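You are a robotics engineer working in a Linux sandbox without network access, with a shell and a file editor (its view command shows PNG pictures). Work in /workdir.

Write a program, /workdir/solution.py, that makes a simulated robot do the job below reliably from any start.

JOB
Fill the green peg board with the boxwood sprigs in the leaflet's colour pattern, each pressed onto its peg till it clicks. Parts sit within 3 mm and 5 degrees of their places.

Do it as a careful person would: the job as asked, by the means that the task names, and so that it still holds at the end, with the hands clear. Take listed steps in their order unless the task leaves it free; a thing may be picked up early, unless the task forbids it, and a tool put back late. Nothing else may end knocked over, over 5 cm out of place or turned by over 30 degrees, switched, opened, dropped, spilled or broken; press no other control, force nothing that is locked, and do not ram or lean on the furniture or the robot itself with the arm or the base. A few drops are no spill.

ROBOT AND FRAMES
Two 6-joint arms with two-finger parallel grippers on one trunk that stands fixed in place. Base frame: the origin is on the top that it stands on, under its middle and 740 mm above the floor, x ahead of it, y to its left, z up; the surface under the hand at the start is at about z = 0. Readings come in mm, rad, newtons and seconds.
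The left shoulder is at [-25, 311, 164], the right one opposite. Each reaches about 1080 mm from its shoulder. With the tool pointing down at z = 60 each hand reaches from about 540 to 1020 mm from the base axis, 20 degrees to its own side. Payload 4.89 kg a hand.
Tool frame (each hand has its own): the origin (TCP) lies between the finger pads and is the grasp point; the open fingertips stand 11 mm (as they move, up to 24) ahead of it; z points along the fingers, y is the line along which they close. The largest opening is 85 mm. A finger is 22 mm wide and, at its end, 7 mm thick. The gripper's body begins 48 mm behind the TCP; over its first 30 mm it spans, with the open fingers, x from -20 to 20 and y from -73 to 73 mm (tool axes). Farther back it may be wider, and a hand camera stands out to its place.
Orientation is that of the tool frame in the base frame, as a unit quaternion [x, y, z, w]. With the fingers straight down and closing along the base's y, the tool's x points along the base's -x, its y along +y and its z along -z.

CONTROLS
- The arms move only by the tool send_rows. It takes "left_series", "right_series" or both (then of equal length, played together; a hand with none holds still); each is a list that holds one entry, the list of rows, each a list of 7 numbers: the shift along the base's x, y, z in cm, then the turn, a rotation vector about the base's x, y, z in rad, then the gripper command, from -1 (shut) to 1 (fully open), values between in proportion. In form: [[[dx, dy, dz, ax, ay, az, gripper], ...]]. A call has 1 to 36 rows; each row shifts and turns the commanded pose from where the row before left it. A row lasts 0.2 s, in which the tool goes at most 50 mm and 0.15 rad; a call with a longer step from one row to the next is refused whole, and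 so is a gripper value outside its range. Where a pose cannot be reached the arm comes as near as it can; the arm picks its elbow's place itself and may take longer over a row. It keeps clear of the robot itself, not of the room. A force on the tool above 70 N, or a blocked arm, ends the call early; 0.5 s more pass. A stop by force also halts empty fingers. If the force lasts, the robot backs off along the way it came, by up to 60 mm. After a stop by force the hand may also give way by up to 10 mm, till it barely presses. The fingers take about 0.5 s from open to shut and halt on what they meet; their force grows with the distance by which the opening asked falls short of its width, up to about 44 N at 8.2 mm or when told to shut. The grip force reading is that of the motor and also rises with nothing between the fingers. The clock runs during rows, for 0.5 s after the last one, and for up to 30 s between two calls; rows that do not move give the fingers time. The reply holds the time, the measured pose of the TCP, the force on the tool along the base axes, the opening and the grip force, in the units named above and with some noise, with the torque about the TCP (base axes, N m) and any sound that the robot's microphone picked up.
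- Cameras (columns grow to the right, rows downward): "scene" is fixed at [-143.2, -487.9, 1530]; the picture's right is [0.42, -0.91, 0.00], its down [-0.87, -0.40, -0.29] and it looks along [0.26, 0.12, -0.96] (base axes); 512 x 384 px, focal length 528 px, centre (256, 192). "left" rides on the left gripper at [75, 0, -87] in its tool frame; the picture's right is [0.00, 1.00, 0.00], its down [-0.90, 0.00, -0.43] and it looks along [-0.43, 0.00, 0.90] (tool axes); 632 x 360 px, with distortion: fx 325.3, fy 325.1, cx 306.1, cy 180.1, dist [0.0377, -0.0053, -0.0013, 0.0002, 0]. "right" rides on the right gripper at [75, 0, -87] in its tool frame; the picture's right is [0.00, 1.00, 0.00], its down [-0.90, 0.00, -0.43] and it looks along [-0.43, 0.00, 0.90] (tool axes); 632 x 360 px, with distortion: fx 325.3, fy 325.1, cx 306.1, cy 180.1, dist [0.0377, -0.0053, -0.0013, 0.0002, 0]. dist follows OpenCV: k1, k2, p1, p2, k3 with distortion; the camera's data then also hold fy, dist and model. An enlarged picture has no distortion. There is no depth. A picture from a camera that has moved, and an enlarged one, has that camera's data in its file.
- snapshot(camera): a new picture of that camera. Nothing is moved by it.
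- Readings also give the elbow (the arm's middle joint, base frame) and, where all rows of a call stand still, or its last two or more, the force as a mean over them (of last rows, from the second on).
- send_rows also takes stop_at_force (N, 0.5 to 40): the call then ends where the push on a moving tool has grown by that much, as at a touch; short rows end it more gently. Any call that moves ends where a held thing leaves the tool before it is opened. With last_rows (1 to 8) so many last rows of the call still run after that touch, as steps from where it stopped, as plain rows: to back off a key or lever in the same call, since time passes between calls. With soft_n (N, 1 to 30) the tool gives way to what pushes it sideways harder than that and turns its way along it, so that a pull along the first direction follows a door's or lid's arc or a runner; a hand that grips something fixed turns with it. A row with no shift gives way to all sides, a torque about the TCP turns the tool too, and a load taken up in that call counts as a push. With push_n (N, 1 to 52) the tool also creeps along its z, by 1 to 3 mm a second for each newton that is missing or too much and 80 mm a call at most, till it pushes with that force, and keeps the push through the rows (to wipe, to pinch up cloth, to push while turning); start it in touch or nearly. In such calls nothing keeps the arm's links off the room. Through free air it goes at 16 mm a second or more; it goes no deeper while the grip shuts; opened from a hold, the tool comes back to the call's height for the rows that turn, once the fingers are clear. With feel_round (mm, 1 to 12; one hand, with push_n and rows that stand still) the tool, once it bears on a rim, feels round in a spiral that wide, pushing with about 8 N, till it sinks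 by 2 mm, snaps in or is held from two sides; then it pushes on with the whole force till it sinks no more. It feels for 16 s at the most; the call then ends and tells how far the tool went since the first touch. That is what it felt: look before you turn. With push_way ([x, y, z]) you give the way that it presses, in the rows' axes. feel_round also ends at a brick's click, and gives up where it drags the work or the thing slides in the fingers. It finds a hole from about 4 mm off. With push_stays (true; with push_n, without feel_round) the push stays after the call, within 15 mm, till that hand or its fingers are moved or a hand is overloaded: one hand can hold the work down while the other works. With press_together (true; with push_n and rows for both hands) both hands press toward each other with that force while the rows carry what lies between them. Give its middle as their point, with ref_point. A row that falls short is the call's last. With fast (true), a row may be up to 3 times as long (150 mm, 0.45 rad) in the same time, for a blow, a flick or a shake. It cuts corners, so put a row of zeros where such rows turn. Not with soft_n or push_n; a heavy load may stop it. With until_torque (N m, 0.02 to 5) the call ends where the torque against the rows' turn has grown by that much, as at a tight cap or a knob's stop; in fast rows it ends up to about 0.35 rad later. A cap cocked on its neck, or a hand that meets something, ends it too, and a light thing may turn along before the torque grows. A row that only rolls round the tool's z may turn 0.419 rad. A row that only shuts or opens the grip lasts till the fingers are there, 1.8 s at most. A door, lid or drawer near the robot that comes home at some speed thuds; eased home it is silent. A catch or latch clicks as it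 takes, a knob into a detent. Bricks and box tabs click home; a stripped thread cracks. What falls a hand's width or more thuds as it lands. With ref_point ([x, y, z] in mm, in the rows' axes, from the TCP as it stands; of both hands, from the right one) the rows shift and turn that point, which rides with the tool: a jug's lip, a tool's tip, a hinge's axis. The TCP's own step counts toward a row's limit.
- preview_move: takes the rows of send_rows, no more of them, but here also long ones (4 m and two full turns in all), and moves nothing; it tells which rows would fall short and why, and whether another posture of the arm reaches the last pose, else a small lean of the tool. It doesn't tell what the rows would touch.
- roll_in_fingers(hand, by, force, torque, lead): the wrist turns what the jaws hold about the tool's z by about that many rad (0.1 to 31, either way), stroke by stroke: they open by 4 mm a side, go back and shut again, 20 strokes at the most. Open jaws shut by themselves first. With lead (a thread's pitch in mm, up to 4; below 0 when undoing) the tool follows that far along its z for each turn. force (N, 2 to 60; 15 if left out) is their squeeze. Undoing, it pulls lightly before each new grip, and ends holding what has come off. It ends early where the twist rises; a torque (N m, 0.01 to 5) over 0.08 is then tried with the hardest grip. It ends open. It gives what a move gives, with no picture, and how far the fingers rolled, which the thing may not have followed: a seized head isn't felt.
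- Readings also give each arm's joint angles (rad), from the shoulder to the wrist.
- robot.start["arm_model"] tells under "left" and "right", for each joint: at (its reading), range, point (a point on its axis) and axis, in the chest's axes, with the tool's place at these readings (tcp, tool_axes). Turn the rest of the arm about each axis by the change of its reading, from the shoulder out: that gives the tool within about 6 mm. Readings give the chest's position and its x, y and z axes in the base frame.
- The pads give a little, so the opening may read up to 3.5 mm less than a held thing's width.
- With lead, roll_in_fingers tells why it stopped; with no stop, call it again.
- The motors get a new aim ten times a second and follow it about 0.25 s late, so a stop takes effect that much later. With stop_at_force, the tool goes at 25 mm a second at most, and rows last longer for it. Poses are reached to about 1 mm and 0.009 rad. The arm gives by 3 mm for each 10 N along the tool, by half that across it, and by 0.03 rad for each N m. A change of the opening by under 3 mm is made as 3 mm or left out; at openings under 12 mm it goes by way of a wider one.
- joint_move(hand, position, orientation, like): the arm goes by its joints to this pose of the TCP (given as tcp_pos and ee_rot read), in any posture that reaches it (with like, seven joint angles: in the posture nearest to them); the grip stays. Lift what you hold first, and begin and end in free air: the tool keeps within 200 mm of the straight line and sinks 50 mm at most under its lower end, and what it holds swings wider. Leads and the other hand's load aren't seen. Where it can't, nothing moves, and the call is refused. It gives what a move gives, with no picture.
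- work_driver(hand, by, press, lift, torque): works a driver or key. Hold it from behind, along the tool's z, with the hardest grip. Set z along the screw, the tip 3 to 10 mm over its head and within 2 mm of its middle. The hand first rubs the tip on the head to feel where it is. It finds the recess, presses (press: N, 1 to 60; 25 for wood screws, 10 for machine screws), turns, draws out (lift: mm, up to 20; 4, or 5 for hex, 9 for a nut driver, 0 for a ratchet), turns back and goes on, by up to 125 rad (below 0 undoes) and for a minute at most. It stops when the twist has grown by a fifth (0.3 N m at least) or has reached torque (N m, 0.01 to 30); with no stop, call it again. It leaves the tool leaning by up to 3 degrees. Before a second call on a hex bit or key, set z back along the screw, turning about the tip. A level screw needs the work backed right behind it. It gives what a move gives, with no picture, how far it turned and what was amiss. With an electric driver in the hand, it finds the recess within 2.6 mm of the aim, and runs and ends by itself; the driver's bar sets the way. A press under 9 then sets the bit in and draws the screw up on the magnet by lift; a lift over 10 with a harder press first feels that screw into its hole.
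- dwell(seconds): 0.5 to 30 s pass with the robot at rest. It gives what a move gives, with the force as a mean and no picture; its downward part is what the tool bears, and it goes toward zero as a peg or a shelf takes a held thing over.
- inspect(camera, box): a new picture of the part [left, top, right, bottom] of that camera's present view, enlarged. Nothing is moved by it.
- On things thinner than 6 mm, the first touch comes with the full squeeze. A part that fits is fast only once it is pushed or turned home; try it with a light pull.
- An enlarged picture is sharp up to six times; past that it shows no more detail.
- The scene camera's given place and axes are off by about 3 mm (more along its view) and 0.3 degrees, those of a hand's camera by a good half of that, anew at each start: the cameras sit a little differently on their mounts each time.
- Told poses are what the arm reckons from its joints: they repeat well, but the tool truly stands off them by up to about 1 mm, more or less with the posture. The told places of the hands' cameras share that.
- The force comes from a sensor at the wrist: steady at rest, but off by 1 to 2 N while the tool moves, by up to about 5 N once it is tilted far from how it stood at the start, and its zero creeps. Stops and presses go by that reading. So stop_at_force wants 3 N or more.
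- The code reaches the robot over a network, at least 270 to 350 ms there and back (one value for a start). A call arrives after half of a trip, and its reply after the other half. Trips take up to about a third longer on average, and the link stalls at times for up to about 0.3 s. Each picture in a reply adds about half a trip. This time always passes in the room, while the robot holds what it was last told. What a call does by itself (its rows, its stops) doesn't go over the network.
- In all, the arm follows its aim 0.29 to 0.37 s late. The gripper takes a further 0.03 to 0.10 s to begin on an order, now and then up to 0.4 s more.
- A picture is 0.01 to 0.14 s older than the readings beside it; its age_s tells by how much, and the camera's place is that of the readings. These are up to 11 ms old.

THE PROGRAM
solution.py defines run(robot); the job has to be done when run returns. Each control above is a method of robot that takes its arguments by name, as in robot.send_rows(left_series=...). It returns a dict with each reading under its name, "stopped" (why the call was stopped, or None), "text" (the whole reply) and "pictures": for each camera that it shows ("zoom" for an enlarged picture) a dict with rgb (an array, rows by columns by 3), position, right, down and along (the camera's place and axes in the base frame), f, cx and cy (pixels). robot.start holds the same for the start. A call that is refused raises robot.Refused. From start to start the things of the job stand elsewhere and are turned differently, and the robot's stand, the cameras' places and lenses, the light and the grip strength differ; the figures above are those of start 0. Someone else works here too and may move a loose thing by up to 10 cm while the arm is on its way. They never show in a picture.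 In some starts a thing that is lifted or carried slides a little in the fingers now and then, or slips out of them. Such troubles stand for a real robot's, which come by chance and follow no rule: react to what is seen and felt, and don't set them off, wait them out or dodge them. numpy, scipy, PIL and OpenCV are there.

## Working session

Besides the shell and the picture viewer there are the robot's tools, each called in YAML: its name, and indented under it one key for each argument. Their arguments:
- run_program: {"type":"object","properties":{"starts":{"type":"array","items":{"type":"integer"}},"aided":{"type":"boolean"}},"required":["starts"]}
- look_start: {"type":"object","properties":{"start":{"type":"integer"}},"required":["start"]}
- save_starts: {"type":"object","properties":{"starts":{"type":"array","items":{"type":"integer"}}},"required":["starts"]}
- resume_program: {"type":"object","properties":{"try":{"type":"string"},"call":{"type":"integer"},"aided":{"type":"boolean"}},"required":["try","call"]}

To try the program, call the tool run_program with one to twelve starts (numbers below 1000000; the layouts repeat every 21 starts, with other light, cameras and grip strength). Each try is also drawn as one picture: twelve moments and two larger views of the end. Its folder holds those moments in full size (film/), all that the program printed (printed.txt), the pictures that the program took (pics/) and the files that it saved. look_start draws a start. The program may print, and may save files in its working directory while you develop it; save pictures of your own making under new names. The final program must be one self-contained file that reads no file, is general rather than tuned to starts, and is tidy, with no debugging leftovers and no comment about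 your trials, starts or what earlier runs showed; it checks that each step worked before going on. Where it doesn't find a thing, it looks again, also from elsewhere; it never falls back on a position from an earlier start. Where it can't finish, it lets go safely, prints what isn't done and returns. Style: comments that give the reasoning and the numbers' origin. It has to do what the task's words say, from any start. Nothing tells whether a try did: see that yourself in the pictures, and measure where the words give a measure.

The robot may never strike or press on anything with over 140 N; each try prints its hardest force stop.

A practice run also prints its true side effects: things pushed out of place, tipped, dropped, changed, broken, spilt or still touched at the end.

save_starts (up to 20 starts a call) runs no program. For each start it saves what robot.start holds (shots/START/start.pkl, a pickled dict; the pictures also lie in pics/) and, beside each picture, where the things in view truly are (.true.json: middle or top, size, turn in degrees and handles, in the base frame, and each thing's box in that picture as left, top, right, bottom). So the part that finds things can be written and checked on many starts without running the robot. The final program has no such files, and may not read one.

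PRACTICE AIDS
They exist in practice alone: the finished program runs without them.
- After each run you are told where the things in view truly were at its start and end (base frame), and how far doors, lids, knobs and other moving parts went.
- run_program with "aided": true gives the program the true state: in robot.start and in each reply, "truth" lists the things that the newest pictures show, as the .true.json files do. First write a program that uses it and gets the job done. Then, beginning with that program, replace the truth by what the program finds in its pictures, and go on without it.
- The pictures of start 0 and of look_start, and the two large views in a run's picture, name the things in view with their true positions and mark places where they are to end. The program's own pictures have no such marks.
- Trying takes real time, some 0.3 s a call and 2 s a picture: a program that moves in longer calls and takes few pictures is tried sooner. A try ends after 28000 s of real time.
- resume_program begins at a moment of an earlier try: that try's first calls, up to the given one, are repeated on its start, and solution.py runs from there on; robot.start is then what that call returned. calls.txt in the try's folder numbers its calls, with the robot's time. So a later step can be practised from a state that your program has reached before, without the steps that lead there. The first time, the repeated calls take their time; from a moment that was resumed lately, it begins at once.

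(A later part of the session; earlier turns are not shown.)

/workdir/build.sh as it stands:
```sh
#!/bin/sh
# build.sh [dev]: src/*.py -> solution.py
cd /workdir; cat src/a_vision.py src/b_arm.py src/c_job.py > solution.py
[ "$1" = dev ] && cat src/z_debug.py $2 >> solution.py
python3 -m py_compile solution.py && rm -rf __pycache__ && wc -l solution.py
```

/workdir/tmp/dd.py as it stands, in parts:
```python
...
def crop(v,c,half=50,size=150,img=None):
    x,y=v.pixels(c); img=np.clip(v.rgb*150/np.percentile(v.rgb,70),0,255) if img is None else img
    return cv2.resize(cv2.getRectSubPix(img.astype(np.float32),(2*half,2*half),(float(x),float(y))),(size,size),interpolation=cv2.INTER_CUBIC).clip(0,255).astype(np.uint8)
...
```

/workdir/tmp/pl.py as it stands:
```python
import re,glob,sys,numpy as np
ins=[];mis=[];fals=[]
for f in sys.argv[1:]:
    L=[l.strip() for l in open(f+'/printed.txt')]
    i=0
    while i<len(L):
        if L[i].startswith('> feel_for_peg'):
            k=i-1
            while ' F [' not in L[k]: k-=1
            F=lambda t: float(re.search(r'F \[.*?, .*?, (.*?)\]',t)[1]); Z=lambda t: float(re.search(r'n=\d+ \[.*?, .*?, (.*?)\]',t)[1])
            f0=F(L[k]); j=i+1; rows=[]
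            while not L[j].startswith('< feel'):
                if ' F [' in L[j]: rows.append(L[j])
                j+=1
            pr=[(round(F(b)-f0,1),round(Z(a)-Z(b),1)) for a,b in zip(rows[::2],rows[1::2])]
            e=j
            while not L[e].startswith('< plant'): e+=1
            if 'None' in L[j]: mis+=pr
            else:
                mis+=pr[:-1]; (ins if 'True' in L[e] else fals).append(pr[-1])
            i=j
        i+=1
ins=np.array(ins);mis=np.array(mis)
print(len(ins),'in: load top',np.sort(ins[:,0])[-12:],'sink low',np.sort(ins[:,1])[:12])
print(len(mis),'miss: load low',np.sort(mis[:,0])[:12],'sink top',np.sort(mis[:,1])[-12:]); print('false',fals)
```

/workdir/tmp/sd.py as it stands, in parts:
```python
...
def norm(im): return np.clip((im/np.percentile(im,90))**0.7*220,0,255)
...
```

run_program:
  starts: [95,75,97,77,78,79,80,81,82,83]

```text
start 95: the program ran to its end; ended at 872 s after 474 calls; force stops 0; side effects: none; picture: runs/033_start95/film.png
truly, at the start (base frame, mm): boxwood sprig middle [634.0, -639.0, 23.0], turned -107.0 degrees; boxwood sprig middle [428.0, -827.0, 23.0], turned 135.0 degrees; boxwood sprig middle [263.0, -157.0, 23.0], turned 2.0 degrees; boxwood sprig middle [344.0, -641.0, 23.0], turned 22.0 degrees; boxwood sprig middle [260.0, -704.0, 23.0], turned -108.0 degrees; boxwood sprig middle [242.0, -244.0, 23.0], turned 5.0 degrees; boxwood sprig middle [442.0, -627.0, 23.0], turned -63.0 degrees; boxwood sprig middle [387.0, -741.0, 23.0], turned -72.0 degrees; boxwood sprig middle [599.0, -782.0, 23.0], turned -161.0 degrees; boxwood sprig middle [525.0, -665.0, 23.0], turned 78.0 degrees; boxwood sprig middle [95.0, -756.0, 23.0], turned 101.0 degrees; boxwood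 sprig middle [101.0, -670.0, 23.0], turned 100.0 degrees; boxwood sprig middle [438.0, -61.0, 23.0], turned 73.0 degrees; boxwood sprig middle [244.0, -781.0, 23.0], turned 94.0 degrees; boxwood sprig middle [347.0, 15.0, 23.0], turned 41.0 degrees; boxwood sprig middle [433.0, -238.0, 23.0], turned 17.0 degrees
truly, at the end (base frame, mm): boxwood sprig middle [222.0, -418.0, 39.0], turned -114.0 degrees; boxwood sprig middle [410.0, -416.0, 39.0], turned -175.0 degrees; boxwood sprig middle [223.0, -532.0, 39.0], turned -85.0 degrees; boxwood sprig middle [411.0, -530.0, 39.0], turned 42.0 degrees; boxwood sprig middle [316.0, -417.0, 39.0], turned -53.0 degrees; boxwood sprig middle [363.0, -445.0, 39.0], turned -43.0 degrees; boxwood sprig middle [316.0, -474.0, 39.0], turned -46.0 degrees; boxwood sprig middle [221.0, -361.0, 39.0], turned -6.0 degrees; boxwood sprig middle [362.0, -388.0, 39.0], turned -121.0 degrees; boxwood sprig middle [363.0, -502.0, 39.0], turned 93.0 degrees; boxwood sprig middle [315.0, -360.0, 39.0], turned -159.0 degrees; boxwood sprig middle [268.0, -389.0, 39.0], turned -170.0 degrees; boxwood sprig middle [269.0, -446.0, 39.0], turned 22.0 degrees; boxwood sprig middle [269.0, -503.0, 39.0], turned 136.0 degrees; boxwood sprig middle [222.0, -475.0, 39.0], turned -167.0 degrees; boxwood sprig middle [409.0, -359.0, 39.0], turned -5.0 degrees

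start 75: the program ran to its end; ended at 1257 s after 661 calls; force stops 0; side effects: none; picture: runs/033_start75/film.png
truly, at the start (base frame, mm): boxwood sprig middle [537.0, -644.0, 23.0], turned 122.0 degrees; boxwood sprig middle [426.0, -806.0, 23.0], turned -8.0 degrees; boxwood sprig middle [134.0, -60.0, 23.0], turned 101.0 degrees; boxwood sprig middle [340.0, -627.0, 23.0], turned 18.0 degrees; boxwood sprig middle [338.0, -817.0, 23.0], turned 119.0 degrees; boxwood sprig middle [319.0, 22.0, 23.0], turned 77.0 degrees; boxwood sprig middle [441.0, -626.0, 23.0], turned -57.0 degrees; boxwood sprig middle [404.0, -726.0, 23.0], turned -59.0 degrees; boxwood sprig middle [130.0, -733.0, 23.0], turned 6.0 degrees; boxwood sprig middle [665.0, -816.0, 23.0], turned -104.0 degrees; boxwood sprig middle [321.0, -735.0, 23.0], turned -73.0 degrees; boxwood sprig middle [234.0, -782.0, 23.0], turned -166.0 degrees; boxwood sprig middle [227.0, 34.0, 23.0], turned 111.0 degrees; boxwood sprig middle [509.0, -837.0, 23.0], turned 108.0 degrees; boxwood sprig middle [107.0, -558.0, 23.0], turned 164.0 degrees; boxwood sprig middle [592.0, -7.0, 23.0], turned 18.0 degrees
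truly, at the end (base frame, mm): boxwood sprig middle [326.0, -352.0, 39.0], turned 165.0 degrees; boxwood sprig middle [421.0, -522.0, 39.0], turned 27.0 degrees; boxwood sprig middle [420.0, -408.0, 39.0], turned 37.0 degrees; boxwood sprig middle [420.0, -351.0, 39.0], turned 64.0 degrees; boxwood sprig middle [280.0, -494.0, 39.0], turned 153.0 degrees; boxwood sprig middle [374.0, -437.0, 39.0], turned 14.0 degrees; boxwood sprig middle [327.0, -466.0, 39.0], turned -37.0 degrees; boxwood sprig middle [233.0, -523.0, 39.0], turned -56.0 degrees; boxwood sprig middle [373.0, -380.0, 39.0], turned 88.0 degrees; boxwood sprig middle [279.0, -380.0, 39.0], turned -59.0 degrees; boxwood sprig middle [232.0, -352.0, 39.0], turned -5.0 degrees; boxwood sprig middle [326.0, -409.0, 39.0], turned -96.0 degrees; boxwood sprig middle [280.0, -437.0, 39.0], turned 40.0 degrees; boxwood sprig middle [374.0, -494.0, 39.0], turned 139.0 degrees; boxwood sprig middle [233.0, -466.0, 39.0], turned -146.0 degrees; boxwood sprig middle [421.0, -465.0, 39.0], turned -31.0 degrees

start 97: the program ran to its end; ended at 892 s after 500 calls; force stops 0; side effects: none; picture: runs/033_start97/film.png
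truly, at the start (base frame, mm): boxwood sprig middle [417.0, -624.0, 23.0], turned -173.0 degrees; boxwood sprig middle [441.0, -792.0, 23.0], turned -9.0 degrees; boxwood sprig middle [115.0, -2.0, 23.0], turned 103.0 degrees; boxwood sprig middle [109.0, -677.0, 23.0], turned -121.0 degrees; boxwood sprig middle [186.0, -643.0, 23.0], turned -96.0 degrees; boxwood sprig middle [475.0, 15.0, 23.0], turned -168.0 degrees; boxwood sprig middle [545.0, -711.0, 23.0], turned 90.0 degrees; boxwood sprig middle [80.0, -765.0, 23.0], turned 36.0 degrees; boxwood sprig middle [364.0, -826.0, 23.0], turned -25.0 degrees; boxwood sprig middle [360.0, -714.0, 23.0], turned 141.0 degrees; boxwood sprig middle [235.0, -727.0, 23.0], turned -122.0 degrees; boxwood sprig middle [348.0, -78.0, 23.0], turned 82.0 degrees; boxwood sprig middle [655.0, -692.0, 23.0], turned -58.0 degrees; boxwood sprig middle [270.0, -625.0, 23.0], turned 102.0 degrees; boxwood sprig middle [262.0, -160.0, 23.0], turned -9.0 degrees; boxwood sprig middle [407.0, -250.0, 23.0], turned -72.0 degrees
truly, at the end (base frame, mm): boxwood sprig middle [404.0, -471.0, 39.0], turned -151.0 degrees; boxwood sprig middle [216.0, -526.0, 39.0], turned 1.0 degrees; boxwood sprig middle [405.0, -414.0, 39.0], turned 20.0 degrees; boxwood sprig middle [216.0, -469.0, 39.0], turned -59.0 degrees; boxwood sprig middle [358.0, -385.0, 39.0], turned -30.0 degrees; boxwood sprig middle [357.0, -442.0, 39.0], turned 141.0 degrees; boxwood sprig middle [357.0, -499.0, 39.0], turned 105.0 degrees; boxwood sprig middle [311.0, -356.0, 39.0], turned 135.0 degrees; boxwood sprig middle [263.0, -498.0, 39.0], turned 3.0 degrees; boxwood sprig middle [311.0, -413.0, 39.0], turned -19.0 degrees; boxwood sprig middle [405.0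, -357.0, 39.0], turned -163.0 degrees; boxwood sprig middle [310.0, -470.0, 39.0], turned -73.0 degrees; boxwood sprig middle [263.0, -441.0, 39.0], turned 24.0 degrees; boxwood sprig middle [264.0, -384.0, 39.0], turned -21.0 degrees; boxwood sprig middle [310.0, -527.0, 39.0], turned 123.0 degrees; boxwood sprig middle [404.0, -528.0, 39.0], turned -80.0 degrees

start 77: the program ran to its end; ended at 832 s after 472 calls; force stops 0; side effects: none; picture: runs/033_start77/film.png
truly, at the start (base frame, mm): boxwood sprig middle [316.0, -825.0, 23.0], turned -71.0 degrees; boxwood sprig middle [499.0, -769.0, 23.0], turned 102.0 degrees; boxwood sprig middle [432.0, 5.0, 23.0], turned -39.0 degrees; boxwood sprig middle [381.0, -630.0, 23.0], turned 22.0 degrees; boxwood sprig middle [264.0, -742.0, 23.0], turned -121.0 degrees; boxwood sprig middle [274.0, -58.0, 23.0], turned 41.0 degrees; boxwood sprig middle [501.0, -631.0, 23.0], turned 134.0 degrees; boxwood sprig middle [598.0, -689.0, 23.0], turned 114.0 degrees; boxwood sprig middle [373.0, -707.0, 23.0], turned 88.0 degrees; boxwood sprig middle [415.0, -789.0, 23.0], turned -98.0 degrees; boxwood sprig middle [176.0, -810.0, 23.0], turned 90.0 degrees; boxwood sprig middle [132.0, -693.0, 23.0], turned -134.0 degrees; boxwood sprig middle [397.0, -256.0, 23.0], turned -37.0 degrees; boxwood sprig middle [610.0, -784.0, 23.0], turned -116.0 degrees; boxwood sprig middle [156.0, -233.0, 23.0], turned -31.0 degrees; boxwood sprig middle [314.0, -135.0, 23.0], turned 176.0 degrees
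truly, at the end (base frame, mm): boxwood sprig middle [226.0, -352.0, 39.0], turned 8.0 degrees; boxwood sprig middle [319.0, -524.0, 39.0], turned 119.0 degrees; boxwood sprig middle [414.0, -353.0, 39.0], turned -79.0 degrees; boxwood sprig middle [413.0, -524.0, 39.0], turned 39.0 degrees; boxwood sprig middle [273.0, -381.0, 39.0], turned -54.0 degrees; boxwood sprig middle [367.0, -438.0, 39.0], turned -23.0 degrees; boxwood sprig middle [273.0, -495.0, 39.0], turned 137.0 degrees; boxwood sprig middle [414.0, -410.0, 39.0], turned 143.0 degrees; boxwood sprig middle [320.0, -467.0, 39.0], turned 119.0 degrees; boxwood sprig middle [367.0, -495.0, 39.0], turned -67.0 degrees; boxwood sprig middle [225.0, -523.0, 39.0], turned 131.0 degrees; boxwood sprig middle [367.0, -381.0, 39.0], turned -53.0 degrees; boxwood sprig middle [273.0, -438.0, 39.0], turned -69.0 degrees; boxwood sprig middle [320.0, -410.0, 39.0], turned -82.0 degrees; boxwood sprig middle [226.0, -466.0, 39.0], turned 174.0 degrees; boxwood sprig middle [226.0, -409.0, 39.0], turned -91.0 degrees

start 78: the program ran to its end; ended at 1369 s after 780 calls; force stops 0; side effects: none; picture: runs/033_start78/film.png
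truly, at the start (base frame, mm): boxwood sprig middle [432.0, -628.0, 23.0], turned -78.0 degrees; boxwood sprig middle [615.0, -700.0, 23.0], turned 107.0 degrees; boxwood sprig middle [404.0, -12.0, 23.0], turned 180.0 degrees; boxwood sprig middle [344.0, -630.0, 23.0], turned 23.0 degrees; boxwood sprig middle [264.0, -693.0, 23.0], turned -106.0 degrees; boxwood sprig middle [210.0, -201.0, 23.0], turned 24.0 degrees; boxwood sprig middle [263.0, -612.0, 23.0], turned -90.0 degrees; boxwood sprig middle [424.0, -710.0, 23.0], turned -52.0 degrees; boxwood sprig middle [368.0, -801.0, 23.0], turned 86.0 degrees; boxwood sprig middle [517.0, -730.0, 23.0], turned 49.0 degrees; boxwood sprig middle [344.0, -710.0, 23.0], turned 144.0 degrees; boxwood sprig middle [140.0, -834.0, 23.0], turned -129.0 degrees; boxwood sprig middle [351.0, -241.0, 23.0], turned -84.0 degrees; boxwood sprig middle [566.0, -812.0, 23.0], turned -102.0 degrees; boxwood sprig middle [100.0, -689.0, 23.0], turned 157.0 degrees; boxwood sprig middle [131.0, 91.0, 23.0], turned 59.0 degrees
truly, at the end (base frame, mm): boxwood sprig middle [426.0, -529.0, 39.0], turned -62.0 degrees; boxwood sprig middle [239.0, -469.0, 39.0], turned 138.0 degrees; boxwood sprig middle [427.0, -472.0, 39.0], turned 127.0 degrees; boxwood sprig middle [335.0, -357.0, 39.0], turned 75.0 degrees; boxwood sprig middle [286.0, -499.0, 39.0], turned -83.0 degrees; boxwood sprig middle [381.0, -443.0, 39.0], turned -33.0 degrees; boxwood sprig middle [382.0, -386.0, 39.0], turned -39.0 degrees; boxwood sprig middle [428.0, -415.0, 39.0], turned -12.0 degrees; boxwood sprig middle [333.0, -471.0, 39.0], turned 125.0 degrees; boxwood sprig middle [334.0, -414.0, 39.0], turned 83.0 degrees; boxwood sprig middle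 [240.0, -412.0, 39.0], turned -168.0 degrees; boxwood sprig middle [288.0, -385.0, 39.0], turned -9.0 degrees; boxwood sprig middle [287.0, -442.0, 39.0], turned -123.0 degrees; boxwood sprig middle [380.0, -500.0, 39.0], turned -78.0 degrees; boxwood sprig middle [238.0, -526.0, 39.0], turned -153.0 degrees; boxwood sprig middle [429.0, -359.0, 39.0], turned -17.0 degrees

start 79: the program ran to its end; ended at 889 s after 520 calls; force stops 0; side effects: none; picture: runs/033_start79/film.png
truly, at the start (base frame, mm): boxwood sprig middle [504.0, -630.0, 23.0], turned -177.0 degrees; boxwood sprig middle [505.0, -799.0, 23.0], turned -175.0 degrees; boxwood sprig middle [418.0, -187.0, 23.0], turned 44.0 degrees; boxwood sprig middle [597.0, -801.0, 23.0], turned 152.0 degrees; boxwood sprig middle [148.0, -289.0, 23.0], turned -6.0 degrees; boxwood sprig middle [427.0, -821.0, 23.0], turned 123.0 degrees; boxwood sprig middle [433.0, -621.0, 23.0], turned -101.0 degrees; boxwood sprig middle [264.0, -752.0, 23.0], turned -24.0 degrees; boxwood sprig middle [637.0, -673.0, 23.0], turned -33.0 degrees; boxwood sprig middle [374.0, -714.0, 23.0], turned 168.0 degrees; boxwood sprig middle [168.0, -755.0, 23.0], turned 63.0 degrees; boxwood sprig middle [114.0, -57.0, 23.0], turned 125.0 degrees; boxwood sprig middle [484.0, -713.0, 23.0], turned -150.0 degrees; boxwood sprig middle [354.0, -629.0, 23.0], turned 65.0 degrees; boxwood sprig middle [219.0, -172.0, 23.0], turned -39.0 degrees; boxwood sprig middle [453.0, -51.0, 23.0], turned -78.0 degrees
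truly, at the end (base frame, mm): boxwood sprig middle [410.0, -355.0, 39.0], turned -141.0 degrees; boxwood sprig middle [410.0, -412.0, 39.0], turned -133.0 degrees; boxwood sprig middle [410.0, -526.0, 39.0], turned -7.0 degrees; boxwood sprig middle [222.0, -413.0, 39.0], turned -1.0 degrees; boxwood sprig middle [269.0, -384.0, 39.0], turned -162.0 degrees; boxwood sprig middle [363.0, -441.0, 39.0], turned -67.0 degrees; boxwood sprig middle [316.0, -469.0, 39.0], turned 149.0 degrees; boxwood sprig middle [316.0, -526.0, 39.0], turned -95.0 degrees; boxwood sprig middle [363.0, -498.0, 39.0], turned 20.0 degrees; boxwood sprig middle [316.0, -412.0, 39.0], turned -8.0 degrees; boxwood sprig middle [222.0, -527.0, 39.0], turned 178.0 degrees; boxwood sprig middle [363.0, -384.0, 39.0], turned 141.0 degrees; boxwood sprig middle [269.0, -441.0, 39.0], turned 40.0 degrees; boxwood sprig middle [269.0, -498.0, 39.0], turned -136.0 degrees; boxwood sprig middle [222.0, -356.0, 39.0], turned 122.0 degrees; boxwood sprig middle [316.0, -355.0, 39.0], turned -83.0 degrees

start 80: the program ran to its end; ended at 877 s after 515 calls; force stops 0; side effects: none; picture: runs/033_start80/film.png
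truly, at the start (base frame, mm): boxwood sprig middle [567.0, -626.0, 23.0], turned -173.0 degrees; boxwood sprig middle [431.0, -798.0, 23.0], turned 141.0 degrees; boxwood sprig middle [382.0, -80.0, 23.0], turned 99.0 degrees; boxwood sprig middle [344.0, -630.0, 23.0], turned 23.0 degrees; boxwood sprig middle [142.0, -642.0, 23.0], turned 83.0 degrees; boxwood sprig middle [340.0, -188.0, 23.0], turned -156.0 degrees; boxwood sprig middle [466.0, -635.0, 23.0], turned -79.0 degrees; boxwood sprig middle [611.0, -736.0, 23.0], turned -154.0 degrees; boxwood sprig middle [330.0, -813.0, 23.0], turned -45.0 degrees; boxwood sprig middle [521.0, -721.0, 23.0], turned 59.0 degrees; boxwood sprig middle [358.0, -709.0, 23.0], turned 153.0 degrees; boxwood sprig middle [125.0, -726.0, 23.0], turned 2.0 degrees; boxwood sprig middle [489.0, -66.0, 23.0], turned 3.0 degrees; boxwood sprig middle [568.0, -833.0, 23.0], turned -34.0 degrees; boxwood sprig middle [260.0, -702.0, 23.0], turned -14.0 degrees; boxwood sprig middle [164.0, -239.0, 23.0], turned 30.0 degrees
truly, at the end (base frame, mm): boxwood sprig middle [234.0, -475.0, 39.0], turned -122.0 degrees; boxwood sprig middle [235.0, -361.0, 39.0], turned -154.0 degrees; boxwood sprig middle [422.0, -476.0, 39.0], turned 43.0 degrees; boxwood sprig middle [328.0, -533.0, 39.0], turned 41.0 degrees; boxwood sprig middle [329.0, -419.0, 39.0], turned 153.0 degrees; boxwood sprig middle [376.0, -448.0, 39.0], turned 160.0 degrees; boxwood sprig middle [376.0, -391.0, 39.0], turned -45.0 degrees; boxwood sprig middle [423.0, -362.0, 39.0], turned -116.0 degrees; boxwood sprig middle [282.0, -390.0, 39.0], turned 17.0 degrees; boxwood sprig middle [328.0, -476.0, 39.0], turned 81.0 degrees; boxwood sprig middle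 [422.0, -533.0, 39.0], turned 175.0 degrees; boxwood sprig middle [281.0, -504.0, 39.0], turned 60.0 degrees; boxwood sprig middle [282.0, -447.0, 39.0], turned -43.0 degrees; boxwood sprig middle [375.0, -505.0, 39.0], turned -6.0 degrees; boxwood sprig middle [423.0, -419.0, 39.0], turned 43.0 degrees; boxwood sprig middle [235.0, -418.0, 39.0], turned -28.0 degrees

start 81: the program ran to its end; ended at 975 s after 544 calls; force stops 0; side effects: none; picture: runs/033_start81/film.png
truly, at the start (base frame, mm): boxwood sprig middle [552.0, -623.0, 23.0], turned -163.0 degrees; boxwood sprig middle [399.0, -789.0, 23.0], turned -21.0 degrees; boxwood sprig middle [332.0, -122.0, 23.0], turned 84.0 degrees; boxwood sprig middle [338.0, -630.0, 23.0], turned 40.0 degrees; boxwood sprig middle [238.0, -636.0, 23.0], turned -154.0 degrees; boxwood sprig middle [251.0, 91.0, 23.0], turned 136.0 degrees; boxwood sprig middle [425.0, -631.0, 23.0], turned -59.0 degrees; boxwood sprig middle [273.0, -835.0, 23.0], turned -147.0 degrees; boxwood sprig middle [459.0, -875.0, 23.0], turned -83.0 degrees; boxwood sprig middle [502.0, -731.0, 23.0], turned 73.0 degrees; boxwood sprig middle [550.0, -829.0, 23.0], turned -128.0 degrees; boxwood sprig middle [91.0, -636.0, 23.0], turned -48.0 degrees; boxwood sprig middle [63.0, -284.0, 23.0], turned 121.0 degrees; boxwood sprig middle [657.0, -689.0, 23.0], turned -139.0 degrees; boxwood sprig middle [249.0, -753.0, 23.0], turned -4.0 degrees; boxwood sprig middle [109.0, -60.0, 23.0], turned 121.0 degrees
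truly, at the end (base frame, mm): boxwood sprig middle [236.0, -414.0, 39.0], turned 171.0 degrees; boxwood sprig middle [236.0, -528.0, 39.0], turned -11.0 degrees; boxwood sprig middle [424.0, -528.0, 39.0], turned 21.0 degrees; boxwood sprig middle [424.0, -471.0, 39.0], turned 74.0 degrees; boxwood sprig middle [377.0, -500.0, 39.0], turned -115.0 degrees; boxwood sprig middle [283.0, -443.0, 39.0], turned 49.0 degrees; boxwood sprig middle [377.0, -386.0, 39.0], turned -21.0 degrees; boxwood sprig middle [236.0, -357.0, 39.0], turned -63.0 degrees; boxwood sprig middle [330.0, -471.0, 39.0], turned -45.0 degrees; boxwood sprig middle [330.0, -414.0, 39.0], turned 109.0 degrees; boxwood sprig middle [330.0, -528.0, 39.0], turned -114.0 degrees; boxwood sprig middle [283.0, -500.0, 39.0], turned 14.0 degrees; boxwood sprig middle [377.0, -443.0, 39.0], turned 9.0 degrees; boxwood sprig middle [283.0, -386.0, 39.0], turned -102.0 degrees; boxwood sprig middle [236.0, -471.0, 39.0], turned 40.0 degrees; boxwood sprig middle [424.0, -357.0, 39.0], turned 53.0 degrees

start 82: the program ran to its end; ended at 1000 s after 554 calls; force stops 0; side effects: none; picture: runs/033_start82/film.png
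truly, at the start (base frame, mm): boxwood sprig middle [505.0, -531.0, 23.0], turned -174.0 degrees; boxwood sprig middle [434.0, -694.0, 23.0], turned 112.0 degrees; boxwood sprig middle [457.0, -9.0, 23.0], turned 166.0 degrees; boxwood sprig middle [128.0, -558.0, 23.0], turned -109.0 degrees; boxwood sprig middle [335.0, -664.0, 23.0], turned -148.0 degrees; boxwood sprig middle [362.0, -4.0, 23.0], turned 166.0 degrees; boxwood sprig middle [422.0, -521.0, 23.0], turned -55.0 degrees; boxwood sprig middle [424.0, -610.0, 23.0], turned -52.0 degrees; boxwood sprig middle [348.0, -755.0, 23.0], turned 155.0 degrees; boxwood sprig middle [625.0, -543.0, 23.0], turned 37.0 degrees; boxwood sprig middle [585.0, -663.0, 23.0], turned 7.0 degrees; boxwood sprig middle [237.0, -557.0, 23.0], turned -161.0 degrees; boxwood sprig middle [327.0, -140.0, 23.0], turned -80.0 degrees; boxwood sprig middle [521.0, -742.0, 23.0], turned -28.0 degrees; boxwood sprig middle [144.0, -651.0, 23.0], turned -65.0 degrees; boxwood sprig middle [427.0, -109.0, 23.0], turned 72.0 degrees
truly, at the end (base frame, mm): boxwood sprig middle [411.0, -438.0, 39.0], turned -173.0 degrees; boxwood sprig middle [411.0, -324.0, 39.0], turned 166.0 degrees; boxwood sprig middle [411.0, -381.0, 39.0], turned 126.0 degrees; boxwood sprig middle [223.0, -381.0, 39.0], turned -32.0 degrees; boxwood sprig middle [364.0, -409.0, 39.0], turned -103.0 degrees; boxwood sprig middle [364.0, -352.0, 39.0], turned 128.0 degrees; boxwood sprig middle [364.0, -295.0, 39.0], turned -15.0 degrees; boxwood sprig middle [317.0, -267.0, 39.0], turned 1.0 degrees; boxwood sprig middle [317.0, -381.0, 39.0], turned -147.0 degrees; boxwood sprig middle [270.0, -295.0, 39.0], turned 38.0 degrees; boxwood sprig middle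 [317.0, -438.0, 39.0], turned 29.0 degrees; boxwood sprig middle [270.0, -409.0, 39.0], turned -127.0 degrees; boxwood sprig middle [270.0, -352.0, 39.0], turned -107.0 degrees; boxwood sprig middle [317.0, -324.0, 39.0], turned 31.0 degrees; boxwood sprig middle [223.0, -267.0, 39.0], turned 51.0 degrees; boxwood sprig middle [223.0, -438.0, 39.0], turned 150.0 degrees

start 83: the program ran to its end; ended at 975 s after 533 calls; force stops 0; side effects: none; picture: runs/033_start83/film.png
truly, at the start (base frame, mm): boxwood sprig middle [513.0, -663.0, 23.0], turned 163.0 degrees; boxwood sprig middle [94.0, -708.0, 23.0], turned 37.0 degrees; boxwood sprig middle [225.0, 132.0, 23.0], turned -76.0 degrees; boxwood sprig middle [316.0, -632.0, 23.0], turned 9.0 degrees; boxwood sprig middle [262.0, -750.0, 23.0], turned -89.0 degrees; boxwood sprig middle [442.0, -176.0, 23.0], turned 123.0 degrees; boxwood sprig middle [419.0, -626.0, 23.0], turned -79.0 degrees; boxwood sprig middle [620.0, -783.0, 23.0], turned 64.0 degrees; boxwood sprig middle [409.0, -828.0, 23.0], turned -42.0 degrees; boxwood sprig middle [421.0, -710.0, 23.0], turned 178.0 degrees; boxwood sprig middle [344.0, -729.0, 23.0], turned 164.0 degrees; boxwood sprig middle [175.0, -756.0, 23.0], turned -177.0 degrees; boxwood sprig middle [539.0, -779.0, 23.0], turned 19.0 degrees; boxwood sprig middle [134.0, -566.0, 23.0], turned 158.0 degrees; boxwood sprig middle [462.0, -263.0, 23.0], turned -101.0 degrees; fabric paint jar middle [114.0, -1060.0, 24.0], turned -95.0 degrees
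truly, at the end (base frame, mm): boxwood sprig middle [411.0, -352.0, 39.0], turned -158.0 degrees; boxwood sprig middle [411.0, -466.0, 39.0], turned 112.0 degrees; boxwood sprig middle [223.0, -409.0, 39.0], turned -146.0 degrees; boxwood sprig middle [411.0, -523.0, 39.0], turned 32.0 degrees; boxwood sprig middle [364.0, -381.0, 39.0], turned -24.0 degrees; boxwood sprig middle [270.0, -438.0, 39.0], turned 85.0 degrees; boxwood sprig middle [317.0, -409.0, 39.0], turned -49.0 degrees; boxwood sprig middle [317.0, -523.0, 39.0], turned 75.0 degrees; boxwood sprig middle [364.0, -495.0, 39.0], turned -6.0 degrees; boxwood sprig middle [270.0, -495.0, 39.0], turned -163.0 degrees; boxwood sprig middle [411.0, -409.0, 39.0], turned -146.0 degrees; boxwood sprig middle [317.0, -466.0, 39.0], turned -117.0 degrees; boxwood sprig middle [364.0, -438.0, 39.0], turned -160.0 degrees; boxwood sprig middle [270.0, -381.0, 39.0], turned 66.0 degrees; boxwood sprig middle [223.0, -466.0, 39.0], turned -152.0 degrees; boxwood sprig middle [223.0, -352.0, 39.0], turned -2.0 degrees
```

```bash
cd /workdir; python3 tmp/sum.py -q runs/033_* | cut -c1-520 | grep -v "^ CHECK_BOARD$" | sed 's/Board(.*gggg //; s/dev \[[^]]*\] //g'; python3 tmp/pl.py runs/033_*; for d in runs/033_*; do python3 tmp/sum.py $d | grep -o "lean0\.[1-9][0-9] [^s]*probes[0-9]*[^ ]*" | sed 's/ dev.*probes/:/; s/lean0.//' | tr '\n' ' '; done
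```

```text
== runs/033_start75
 n=18 
fill 3: Lgreen[321. -56.] T lean0.00 probes19FAIL PUT GATHER S[] Lgreen[ 426. -806.] T lean0.00 probes1(0.1,-0.1) snap@7.9
fill 10: Lgreen[ 401. -188.] T lean0.00 probes7(1.1,-1.3) snap@6.3
fill 17: Lgreen[ 405. -726.] T lean0.26 probes7(2.8,-2.8) snap@17.4
fill 15: Lgreen[ 419. -619.] T lean0.26 STOP#541: the held thing left the tool; dev< sight_peg None GATHER S[[ 213.85 -609.83 24. ] tilt 48 az 135] STAND_UP S[[ 222.65 -617.83 21. ] tilt 124 az -105] liftTrue PUT S[[ 228.56 -645.07 24. ] tilt 48 az -15] liftTrue PUT S[[ 221.04 -640.01 23. ] tilt 0 az 0] Lgreen[ 222.04 -641.01] T lean0.26 probes1(0.6,-0.0) snap@6.1
 REAL 878 cpu 19
== runs/033_start77
 n=18 
 REAL 574 cpu 11
== runs/033_start78
 n=18 
fill 8: Lyellow[ 141. -833.] T lean0.00 probes19FAIL PUT GATHER S[] Lyellow[ 266. -692.] Tfail STAND_UP S[] Lyellow[ 518. -730.] T lean0.00 probes1(0.9,0.6) snap@7.0
fill 13: Lyellow[ 339.18 -262.79] T lean0.00 probes19(3.6,-2.0) PUT GATHER S[[ 250.22 -596.38 23. ] tilt 0 az 0] STAND_UP S[[ 252.22 -593.98 23. ] tilt 0 az 0] Lyellow[ 254.22 -595.98] T lean0.00 probes1(-0.4,0.3) snap@6.5
fill 11: Lyellow[ 256.22 -649.98] Tfail STAND_UP S[[ 258.22 -652.38 24. ] tilt 48 az -75] liftTrue PUT S[[ 261.65 -719.41 23. ] tilt 0 az 0] Lyellow[ 261.65 -720.41] T lean0.00 probes1(0.1,0.0) snap@14.9
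fill 17: Lgreen[ 345.65 -709.41] T lean0.26 probes19FAIL PUT GATHER S[] Lgreen[ 101. -689.] T lean0.26 probes5(-1.1,-0.5) snap@15.8
 REAL 989 cpu 23
== runs/033_start79
 n=18 
fill 5: Lwhite[112. -58.] Tfail STAND_UP S[[137.2 -1.6 21. ] tilt 124 az 60] Lwhite[ 147. -290.] T PUT Lwhite[ 278.67 -259.77] T lean0.00 probes1(0.2,0.0) snap@14.5
 REAL 636 cpu 15
== runs/033_start80
 n=18 
fill 9: Lyellow[ 330. -813.] Tfail STAND_UP S[[ 303.2 -739. 23. ] tilt 0 az 0] Lyellow[ 521. -722.] T lean0.00 probes1(-0.1,-0.0) snap@6.8
 REAL 616 cpu 15
== runs/033_start81
 n=18 
fill 5: Lwhite[251. 92.] Tfail STAND_UP S[] Lwhite[ 63. -284.] T PUT Lwhite[ 179.5 -161.69] T lean0.00 probes1(-0.1,-0.4) snap@10.2
 REAL 667 cpu 15
== runs/033_start82
 n=18 
fill 13: Lyellow[ 238. -558.] T PUT STOP#215: the held thing left the tool; GATHER S[[ 279.53 -581.92 23. ] tilt 0 az 0] STAND_UP S[[ 279.93 -579.92 23. ] tilt 0 az 0] Lyellow[ 278.93 -580.92] T lean0.00 probes1(0.1,0.2) snap@9.8
fill 2: Lgreen[ 424. -611.] Tfail STAND_UP S[] Lgreen[457. -10.] T lean0.00 probes1(-0.2,-0.1) snap@5.8
 REAL 708 cpu 16
== runs/033_start83
 n=18 
fill 0: Lgreen[224. 133.] T lean0.00 probes19FAIL PUT GATHER S[] Lgreen[ 513. -662.] T lean0.00 probes1(0.5,-0.2) snap@14.6
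 REAL 703 cpu 12
== runs/033_start95
 n=18 
 REAL 612 cpu 11
== runs/033_start97
 n=19 
fill 6: Lyellow[ 363. -825.] Tfail STAND_UP S[[ 385.4 -771. 23. ] tilt 0 az 0] Lyellow[ 545. -712.] T lean0.00 probes1(0.4,0.2) snap@6.3
 REAL 625 cpu 13
180 in: load top [0.8 0.8 0.8 0.8 0.8 0.9 0.9 0.9 0.9 1.2 1.4 3.4] sink low [7.1 7.5 7.5 7.6 7.6 7.6 7.8 7.8 7.8 7.8 7.8 7.9]
117 miss: load low [6.3 8.7 8.8 9.2 9.2 9.3 9.4 9.6 9.7 9.7 9.8 9.9] sink top [4.8 4.8 4.9 4.9 4.9 4.9 5.  5.  5.  5.3 5.6 6.3]
false [(-0.4, 8.3)]
26:7(2.8,-2.8) 26:1(1.2,1.3) 26:1(1.1,0.1) 26:1(0.6,-0.0) 26:1(0.9,-0.2) 26:1(1.3,0.7) 26:1(1.7,0.4) 49:1(1.4,0.4) 26:19FAIL 26:5(-1.1,-0.5) 26:1(1.0,0.5) 26:1(1.2,-0.2) 26:1(2.0,0.5) 26:1(1.5,-0.1) 26:1(0.8,0.6) 49:1(1.6,-0.3) 49:1(1.8,0.7) 26:1(1.2,-0.0) 26:1(1.1,1.1) 26:1(1.2,0.1) 26:1(0.7,0.1) 26:1(1.4,-0.3) 26:1(0.6,0.9) 26:1(1.5,-0.1) 26:1(1.0,-0.2) 26:1(0.9,0.4) 26:1(0.9,0.2) 49:1(1.2,-0.1) 26:1(1.7,-1.0) 26:1(0.8,1.0) 26:2(3.9,0.4) 49:1(1.4,0.3) 26:2(3.6,-0.9) 26:1(0.9,0.5) 26:1(1.3,-0.2) 49:1(0.8,0.1) 26:1(1.2,0.1) 49:2(3.8,0.3) 49:1(2.0,0.2) 49:1(1.4,-0.1) 
```

```bash
cd /workdir; cat > tmp/held.py <<'E'
import re,sys,glob
from PIL import Image,ImageDraw
ims=[]
for d in sys.argv[1:]:
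    L=[l.strip() for l in open(d+'/printed.txt')]; good=0
    for i,l in enumerate(L):
        if l.startswith('> sight_peg'):
            j=i
            while 'snapshot' not in L[j]: j+=1
            n=int(L[j].split()[0][1:]); e=j; c=0
            while not L[e].startswith('< plant'): c+=' F [' in L[e]; e+=1
            bad=c>16
            if 'None' in ' '.join(x for x in L[i:e] if x.startswith('< sight')): continue
            if bad or good<1:
                good+=not bad
                im=Image.open(f'{d}/pics/{n:03d}_right.png').convert('RGB').crop((196,120,416,360)); ImageDraw.Draw(im).text((2,2),f'{d[-2:]} #{n} {c} {L[e][8:]} {l[-4:]}',fill='red'); ims.append(im)
W=Image.new('RGB',(220*6,240*((len(ims)+5)//6)))
for k,im in enumerate(ims): W.paste(im,(k%6*220,k//6*240))
W.save('tmp/a.png')
E
python3 tmp/held.py runs/033_start75 runs/033_start78 runs/033_start83 runs/028_start67 runs/028_start69
```

```text
Traceback (most recent call last):
  File "/workdir/tmp/held.py", line 16, in <module>
    im=Image.open(f'{d}/pics/{n:03d}_right.png').convert('RGB').crop((196,120,416,360)); ImageDraw.Draw(im).text((2,2),f'{d[-2:]} #{n} {c} {L[e][8:]} {l[-4:]}',fill='red'); ims.append(im)
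       ~~~~~~~~~~^^^^^^^^^^^^^^^^^^^^^^^^^^^^^^^
FileNotFoundError: [Errno 2] No such file or directory: 'runs/033_start75/pics/240_right.png'
```

View /workdir/tmp/a.png

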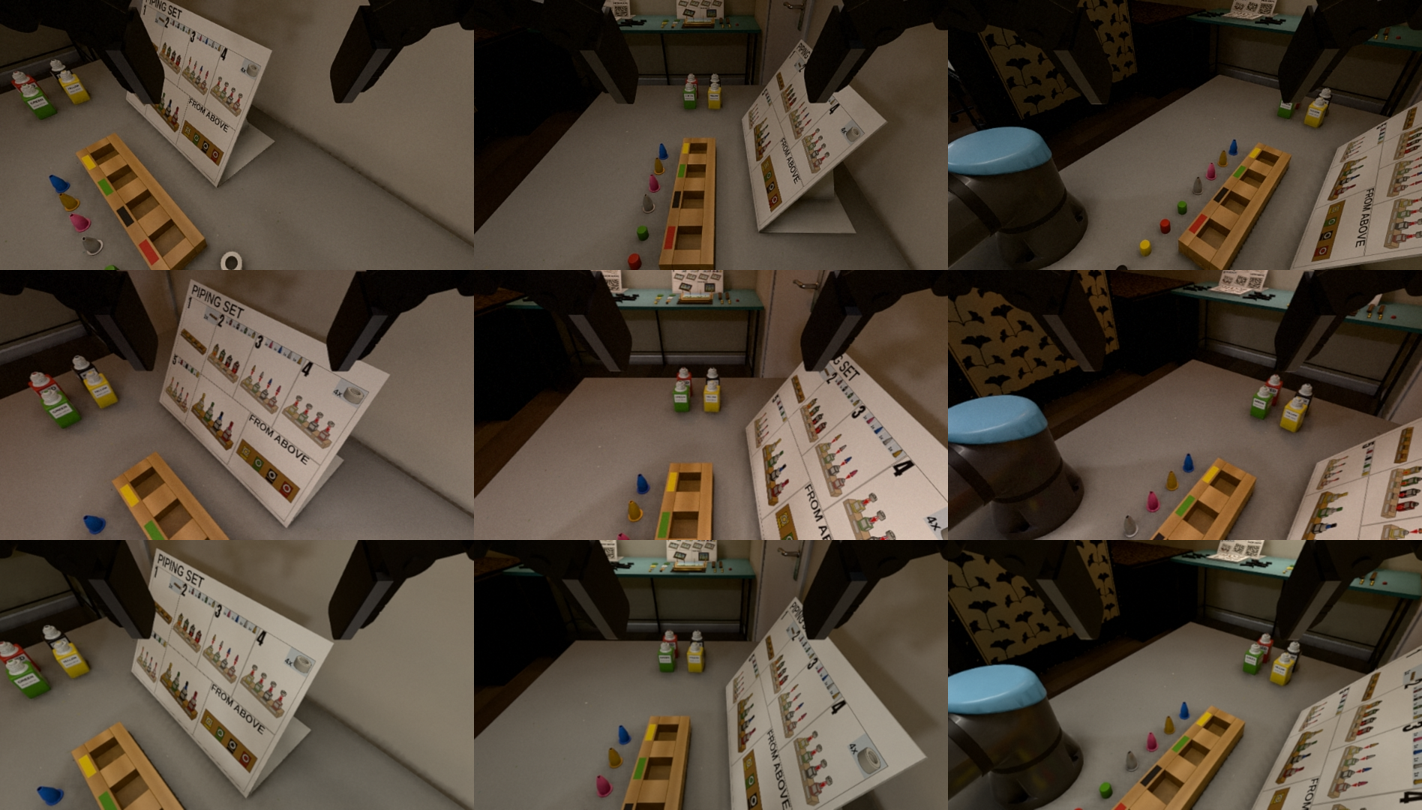

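```bash
cd /workdir; ls runs/033_start75/pics | grep png | wc -l; ls runs/033_start75/pics | tail -2; for d in runs/033_start78 runs/033_start83 runs/028_start67; do python3 - $d <<'E'
import sys,re
L=[l.strip() for l in open(sys.argv[1]+'/printed.txt')]
for i,l in enumerate(L):
    if l.startswith('< feel_for_peg None'):
        j=i
        while not L[j].startswith('> feel_for_peg'): j-=1
        k=j
        while not L[k].startswith('< take'): k-=1
        print(sys.argv[1],L[k],'|',L[k-1][:110],'|',L[j-1][:110],'|',L[j+2][:100],'|',L[i-1][:100])
E
done
cat > tmp/x10.py <<'E'
def run(robot):
    r=robot.snapshot(camera='right'); robot.inspect(camera='right',box=[216,140,396,330])
    p=np.array(robot.start['right_tcp_pos']); R=Rotation.from_quat(robot.start['right_ee_rot'])
    th=r['truth']['things'] if isinstance(r['truth'],dict) else r['truth']
    t=min([t for t in th if t['name']=='boxwood sprig'],key=lambda t:np.linalg.norm(t['centre']-p))
    print('HELD',t,R.inv().apply(t['centre']-p).round(1))
E
./build.sh; cat tmp/x10.py >> solution.py
```

```text
87
717_right.json
717_right.png
runs/033_start78 < take True [ 0.07 -0.    0.3 ] pose [ 141.  -833.     0.    -1.2    0. ] | #159 t=274.5 n=2 [141.3, -833.7, 56.8] F [0.4, -0.1, 0.8] T [0.04, 0.07, -0.01] w 16.8 | #164 t=283.4 n=6 [327.8, -415.8, 98.2] F [0.6, 0.4, -0.4] T [-0.06, 0.08, 0.02] w 16.8 | #166 t=288.4 n=9 [327.3, -414.9, 82.0] F [-1.2, 0.3, 5.9] T [0.04, 0.13, 0.01] w 16.8 | #202 t=375.5 n=9 [332.0, -417.3, 82.7] F [-0.8, 0.5, 9.2] T [0.11, 0.22, -0.02] w 22.8
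runs/033_start78 < take True [ 1.39 -0.    0.64] pose [ 345.65 -709.41    0.     -0.62    0.26] | #594 t=1032.8 n=2 [347.9, -711.0, 58.8] F [0.9, -0.1, -0.5] T [0.06, 0.18, -0.03] w 16.4 | #599 t=1039.4 n=7 [240.8, -528.1, 99.9] F [0.1, 0.1, -0.9] T [-0.03, 0.03, -0.01] w 16.4 | #601 t=1044.4 n=9 [242.8, -530.4, 85.5] F [-1.0, 1.8, 11.9] T [0.2, 0.21, -0.05] w 16.4 | #637 t=1133.0 n=9 [246.4, -531.6, 85.0] F [-1.1, 1.3, 9.1] T [0.19, 0.15, -0.06] w 16.4
runs/033_start83 < take True [ 0.17 -0.    0.3 ] pose [224.   133.     0.     1.46   0.  ] | #244 t=442.7 n=2 [224.0, 133.5, 56.8] F [-0.2, -0.3, 1.1] T [0.03, -0.07, -0.01] w 16.8 | #249 t=451.9 n=6 [413.8, -355.0, 97.7] F [-0.3, -0.3, 0.3] T [0.03, -0.04, -0.02] w 16.8 | #251 t=457.1 n=9 [413.5, -355.0, 83.7] F [-3.6, 0.2, 14.6] T [0.06, 0.11, -0.01] w 17.1 | #287 t=547.0 n=9 [417.6, -357.3, 83.3] F [-3.2, 0.1, 12.0] T [0.06, 0.05, 0.0] w 16.8
runs/028_start67 < take True [-0.12 -0.    0.3 ] pose [ 434.   -626.      0.     -0.33    0.  ] | #140 t=239.4 n=2 [434.0, -626.0, 56.8] F [1.1, -0.3, 0.4] T [0.04, 0.18, 0.0] w 16.8 | #145 t=246.4 n=6 [322.0, -419.0, 97.2] F [0.8, -0.3, -0.4] T [0.06, 0.13, 0.01] w 16.8 | #147 t=251.4 n=9 [323.2, -419.9, 83.6] F [-1.6, 0.0, 11.6] T [0.21, 0.23, 0.02] w 16.8 | #183 t=338.8 n=9 [326.9, -421.4, 83.1] F [-1.8, 0.8, 12.7] T [0.18, 0.35, 0.01] w 16.4
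1361 solution.py
```

resume_program:
  try: "033_start78"
  call: 164
  aided: true

```text
start 78: the program ran to its end; ended at 284 s after 2 calls; force stops 0; side effects: bx sprig12 is still touched; picture: runs/034_start78/film.png
truly, at the start (base frame, mm): boxwood sprig middle [432.0, -628.0, 23.0], turned -78.0 degrees; boxwood sprig middle [615.0, -700.0, 23.0], turned 107.0 degrees; boxwood sprig middle [404.0, -12.0, 23.0], turned 180.0 degrees; boxwood sprig middle [344.0, -630.0, 23.0], turned 23.0 degrees; boxwood sprig middle [264.0, -693.0, 23.0], turned -106.0 degrees; boxwood sprig middle [210.0, -201.0, 23.0], turned 24.0 degrees; boxwood sprig middle [263.0, -612.0, 23.0], turned -90.0 degrees; boxwood sprig middle [424.0, -710.0, 23.0], turned -52.0 degrees; boxwood sprig middle [368.0, -801.0, 23.0], turned 86.0 degrees; boxwood sprig middle [517.0, -730.0, 23.0], turned 49.0 degrees; boxwood sprig middle [344.0, -710.0, 23.0], turned 144.0 degrees; boxwood sprig middle [140.0, -834.0, 23.0], turned -129.0 degrees; boxwood sprig middle [351.0, -241.0, 23.0], turned -84.0 degrees; boxwood sprig middle [566.0, -812.0, 23.0], turned -102.0 degrees; boxwood sprig middle [100.0, -689.0, 23.0], turned 157.0 degrees; boxwood sprig middle [131.0, 91.0, 23.0], turned 59.0 degrees
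truly, at the end (base frame, mm): boxwood sprig middle [432.0, -628.0, 23.0], turned -78.0 degrees; boxwood sprig middle [615.0, -700.0, 23.0], turned 107.0 degrees; boxwood sprig middle [404.0, -12.0, 23.0], turned 180.0 degrees; boxwood sprig middle [344.0, -630.0, 23.0], turned 23.0 degrees; boxwood sprig middle [264.0, -693.0, 23.0], turned -106.0 degrees; boxwood sprig middle [374.0, -444.0, 39.0], turned -32.0 degrees; boxwood sprig middle [374.0, -387.0, 39.0], turned -38.0 degrees; boxwood sprig middle [424.0, -710.0, 23.0], turned -52.0 degrees; boxwood sprig middle [327.0, -473.0, 39.0], turned 126.0 degrees; boxwood sprig middle [517.0, -730.0, 23.0], turned 49.0 degrees; boxwood sprig middle [344.0, -710.0, 23.0], turned 144.0 degrees; boxwood sprig middle [327.0, -416.0, 65.0], turned -50.0 degrees; boxwood sprig middle [280.0, -444.0, 39.0], turned -122.0 degrees; boxwood sprig middle [374.0, -501.0, 39.0], turned -77.0 degrees; boxwood sprig middle [100.0, -689.0, 23.0], turned 157.0 degrees; boxwood sprig middle [131.0, 91.0, 23.0], turned 59.0 degrees
HELD {'name': 'boxwood sprig', 'centre': [327.0, -416.0, 65.0], 'size': [50.0, 50.0, 46.0], 'yaw': -50.0, 'tilt': 1, 'foot_top_z': [41.0, 88.0]} [ 0.6 -0.2 33.2]
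```

resume_program:
  try: "028_start67"
  call: 145
  aided: true

```text
start 67: the program ran to its end; ended at 247 s after 2 calls; force stops 0; side effects: bx sprig7 is still touched; picture: runs/035_start67/film.png
truly, at the start (base frame, mm): boxwood sprig middle [521.0, -627.0, 23.0], turned 64.0 degrees; boxwood sprig middle [487.0, -807.0, 23.0], turned 157.0 degrees; boxwood sprig middle [343.0, 17.0, 23.0], turned -134.0 degrees; boxwood sprig middle [619.0, -748.0, 23.0], turned -136.0 degrees; boxwood sprig middle [302.0, -655.0, 23.0], turned 105.0 degrees; boxwood sprig middle [249.0, -226.0, 23.0], turned -24.0 degrees; boxwood sprig middle [435.0, -626.0, 23.0], turned -60.0 degrees; boxwood sprig middle [424.0, -710.0, 23.0], turned -52.0 degrees; boxwood sprig middle [352.0, -824.0, 23.0], turned -26.0 degrees; boxwood sprig middle [509.0, -722.0, 23.0], turned 59.0 degrees; boxwood sprig middle [38.0, -678.0, 23.0], turned 146.0 degrees; boxwood sprig middle [254.0, -769.0, 23.0], turned -126.0 degrees; boxwood sprig middle [432.0, -209.0, 23.0], turned -66.0 degrees; boxwood sprig middle [577.0, -842.0, 23.0], turned 43.0 degrees; boxwood sprig middle [137.0, -601.0, 23.0], turned 109.0 degrees; boxwood sprig middle [502.0, -99.0, 23.0], turned -46.0 degrees
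truly, at the end (base frame, mm): boxwood sprig middle [521.0, -627.0, 23.0], turned 64.0 degrees; boxwood sprig middle [487.0, -807.0, 23.0], turned 157.0 degrees; boxwood sprig middle [343.0, 17.0, 23.0], turned -134.0 degrees; boxwood sprig middle [619.0, -748.0, 23.0], turned -136.0 degrees; boxwood sprig middle [302.0, -655.0, 23.0], turned 105.0 degrees; boxwood sprig middle [370.0, -447.0, 39.0], turned -74.0 degrees; boxwood sprig middle [322.0, -419.0, 64.0], turned -31.0 degrees; boxwood sprig middle [424.0, -710.0, 23.0], turned -52.0 degrees; boxwood sprig middle [277.0, -504.0, 39.0], turned 7.0 degrees; boxwood sprig middle [509.0, -722.0, 23.0], turned 59.0 degrees; boxwood sprig middle [38.0, -678.0, 23.0], turned 146.0 degrees; boxwood sprig middle [254.0, -769.0, 23.0], turned -126.0 degrees; boxwood sprig middle [276.0, -447.0, 39.0], turned -104.0 degrees; boxwood sprig middle [276.0, -390.0, 39.0], turned 90.0 degrees; boxwood sprig middle [137.0, -601.0, 23.0], turned 109.0 degrees; boxwood sprig middle [502.0, -99.0, 23.0], turned -46.0 degrees
HELD {'name': 'boxwood sprig', 'centre': [322.0, -419.0, 64.0], 'size': [50.0, 50.0, 46.0], 'yaw': -31.0, 'tilt': 0, 'foot_top_z': [41.0, 87.0]} [ 0.3 -0.1 32.9]
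```

resume_program:
  try: "033_start83"
  call: 249
  aided: true

```text
start 83: the program ran to its end; ended at 453 s after 2 calls; force stops 0; side effects: bx sprig3 is still touched; picture: runs/036_start83/film.png
truly, at the start (base frame, mm): boxwood sprig middle [513.0, -663.0, 23.0], turned 163.0 degrees; boxwood sprig middle [94.0, -708.0, 23.0], turned 37.0 degrees; boxwood sprig middle [225.0, 132.0, 23.0], turned -76.0 degrees; boxwood sprig middle [316.0, -632.0, 23.0], turned 9.0 degrees; boxwood sprig middle [262.0, -750.0, 23.0], turned -89.0 degrees; boxwood sprig middle [442.0, -176.0, 23.0], turned 123.0 degrees; boxwood sprig middle [419.0, -626.0, 23.0], turned -79.0 degrees; boxwood sprig middle [620.0, -783.0, 23.0], turned 64.0 degrees; boxwood sprig middle [409.0, -828.0, 23.0], turned -42.0 degrees; boxwood sprig middle [421.0, -710.0, 23.0], turned 178.0 degrees; boxwood sprig middle [344.0, -729.0, 23.0], turned 164.0 degrees; boxwood sprig middle [175.0, -756.0, 23.0], turned -177.0 degrees; boxwood sprig middle [539.0, -779.0, 23.0], turned 19.0 degrees; boxwood sprig middle [134.0, -566.0, 23.0], turned 158.0 degrees; boxwood sprig middle [462.0, -263.0, 23.0], turned -101.0 degrees; fabric paint jar middle [114.0, -1060.0, 24.0], turned -95.0 degrees
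truly, at the end (base frame, mm): boxwood sprig middle [513.0, -663.0, 23.0], turned 163.0 degrees; boxwood sprig middle [94.0, -708.0, 23.0], turned 37.0 degrees; boxwood sprig middle [414.0, -355.0, 64.0], turned -140.0 degrees; boxwood sprig middle [414.0, -527.0, 39.0], turned 32.0 degrees; boxwood sprig middle [367.0, -384.0, 39.0], turned -24.0 degrees; boxwood sprig middle [273.0, -441.0, 39.0], turned 85.0 degrees; boxwood sprig middle [320.0, -413.0, 39.0], turned -49.0 degrees; boxwood sprig middle [620.0, -783.0, 23.0], turned 64.0 degrees; boxwood sprig middle [367.0, -498.0, 39.0], turned -7.0 degrees; boxwood sprig middle [273.0, -498.0, 39.0], turned -163.0 degrees; boxwood sprig middle [344.0, -729.0, 23.0], turned 164.0 degrees; boxwood sprig middle [320.0, -470.0, 39.0], turned -117.0 degrees; boxwood sprig middle [367.0, -441.0, 39.0], turned -160.0 degrees; boxwood sprig middle [273.0, -384.0, 39.0], turned 66.0 degrees; boxwood sprig middle [134.0, -566.0, 23.0], turned 158.0 degrees; boxwood sprig middle [276.0, -101.0, 23.0], turned 33.0 degrees
HELD {'name': 'boxwood sprig', 'centre': [414.0, -355.0, 64.0], 'size': [50.0, 50.0, 46.0], 'yaw': -140.0, 'tilt': 0, 'foot_top_z': [41.0, 87.0]} [-0.2 -0.2 33.9]
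```

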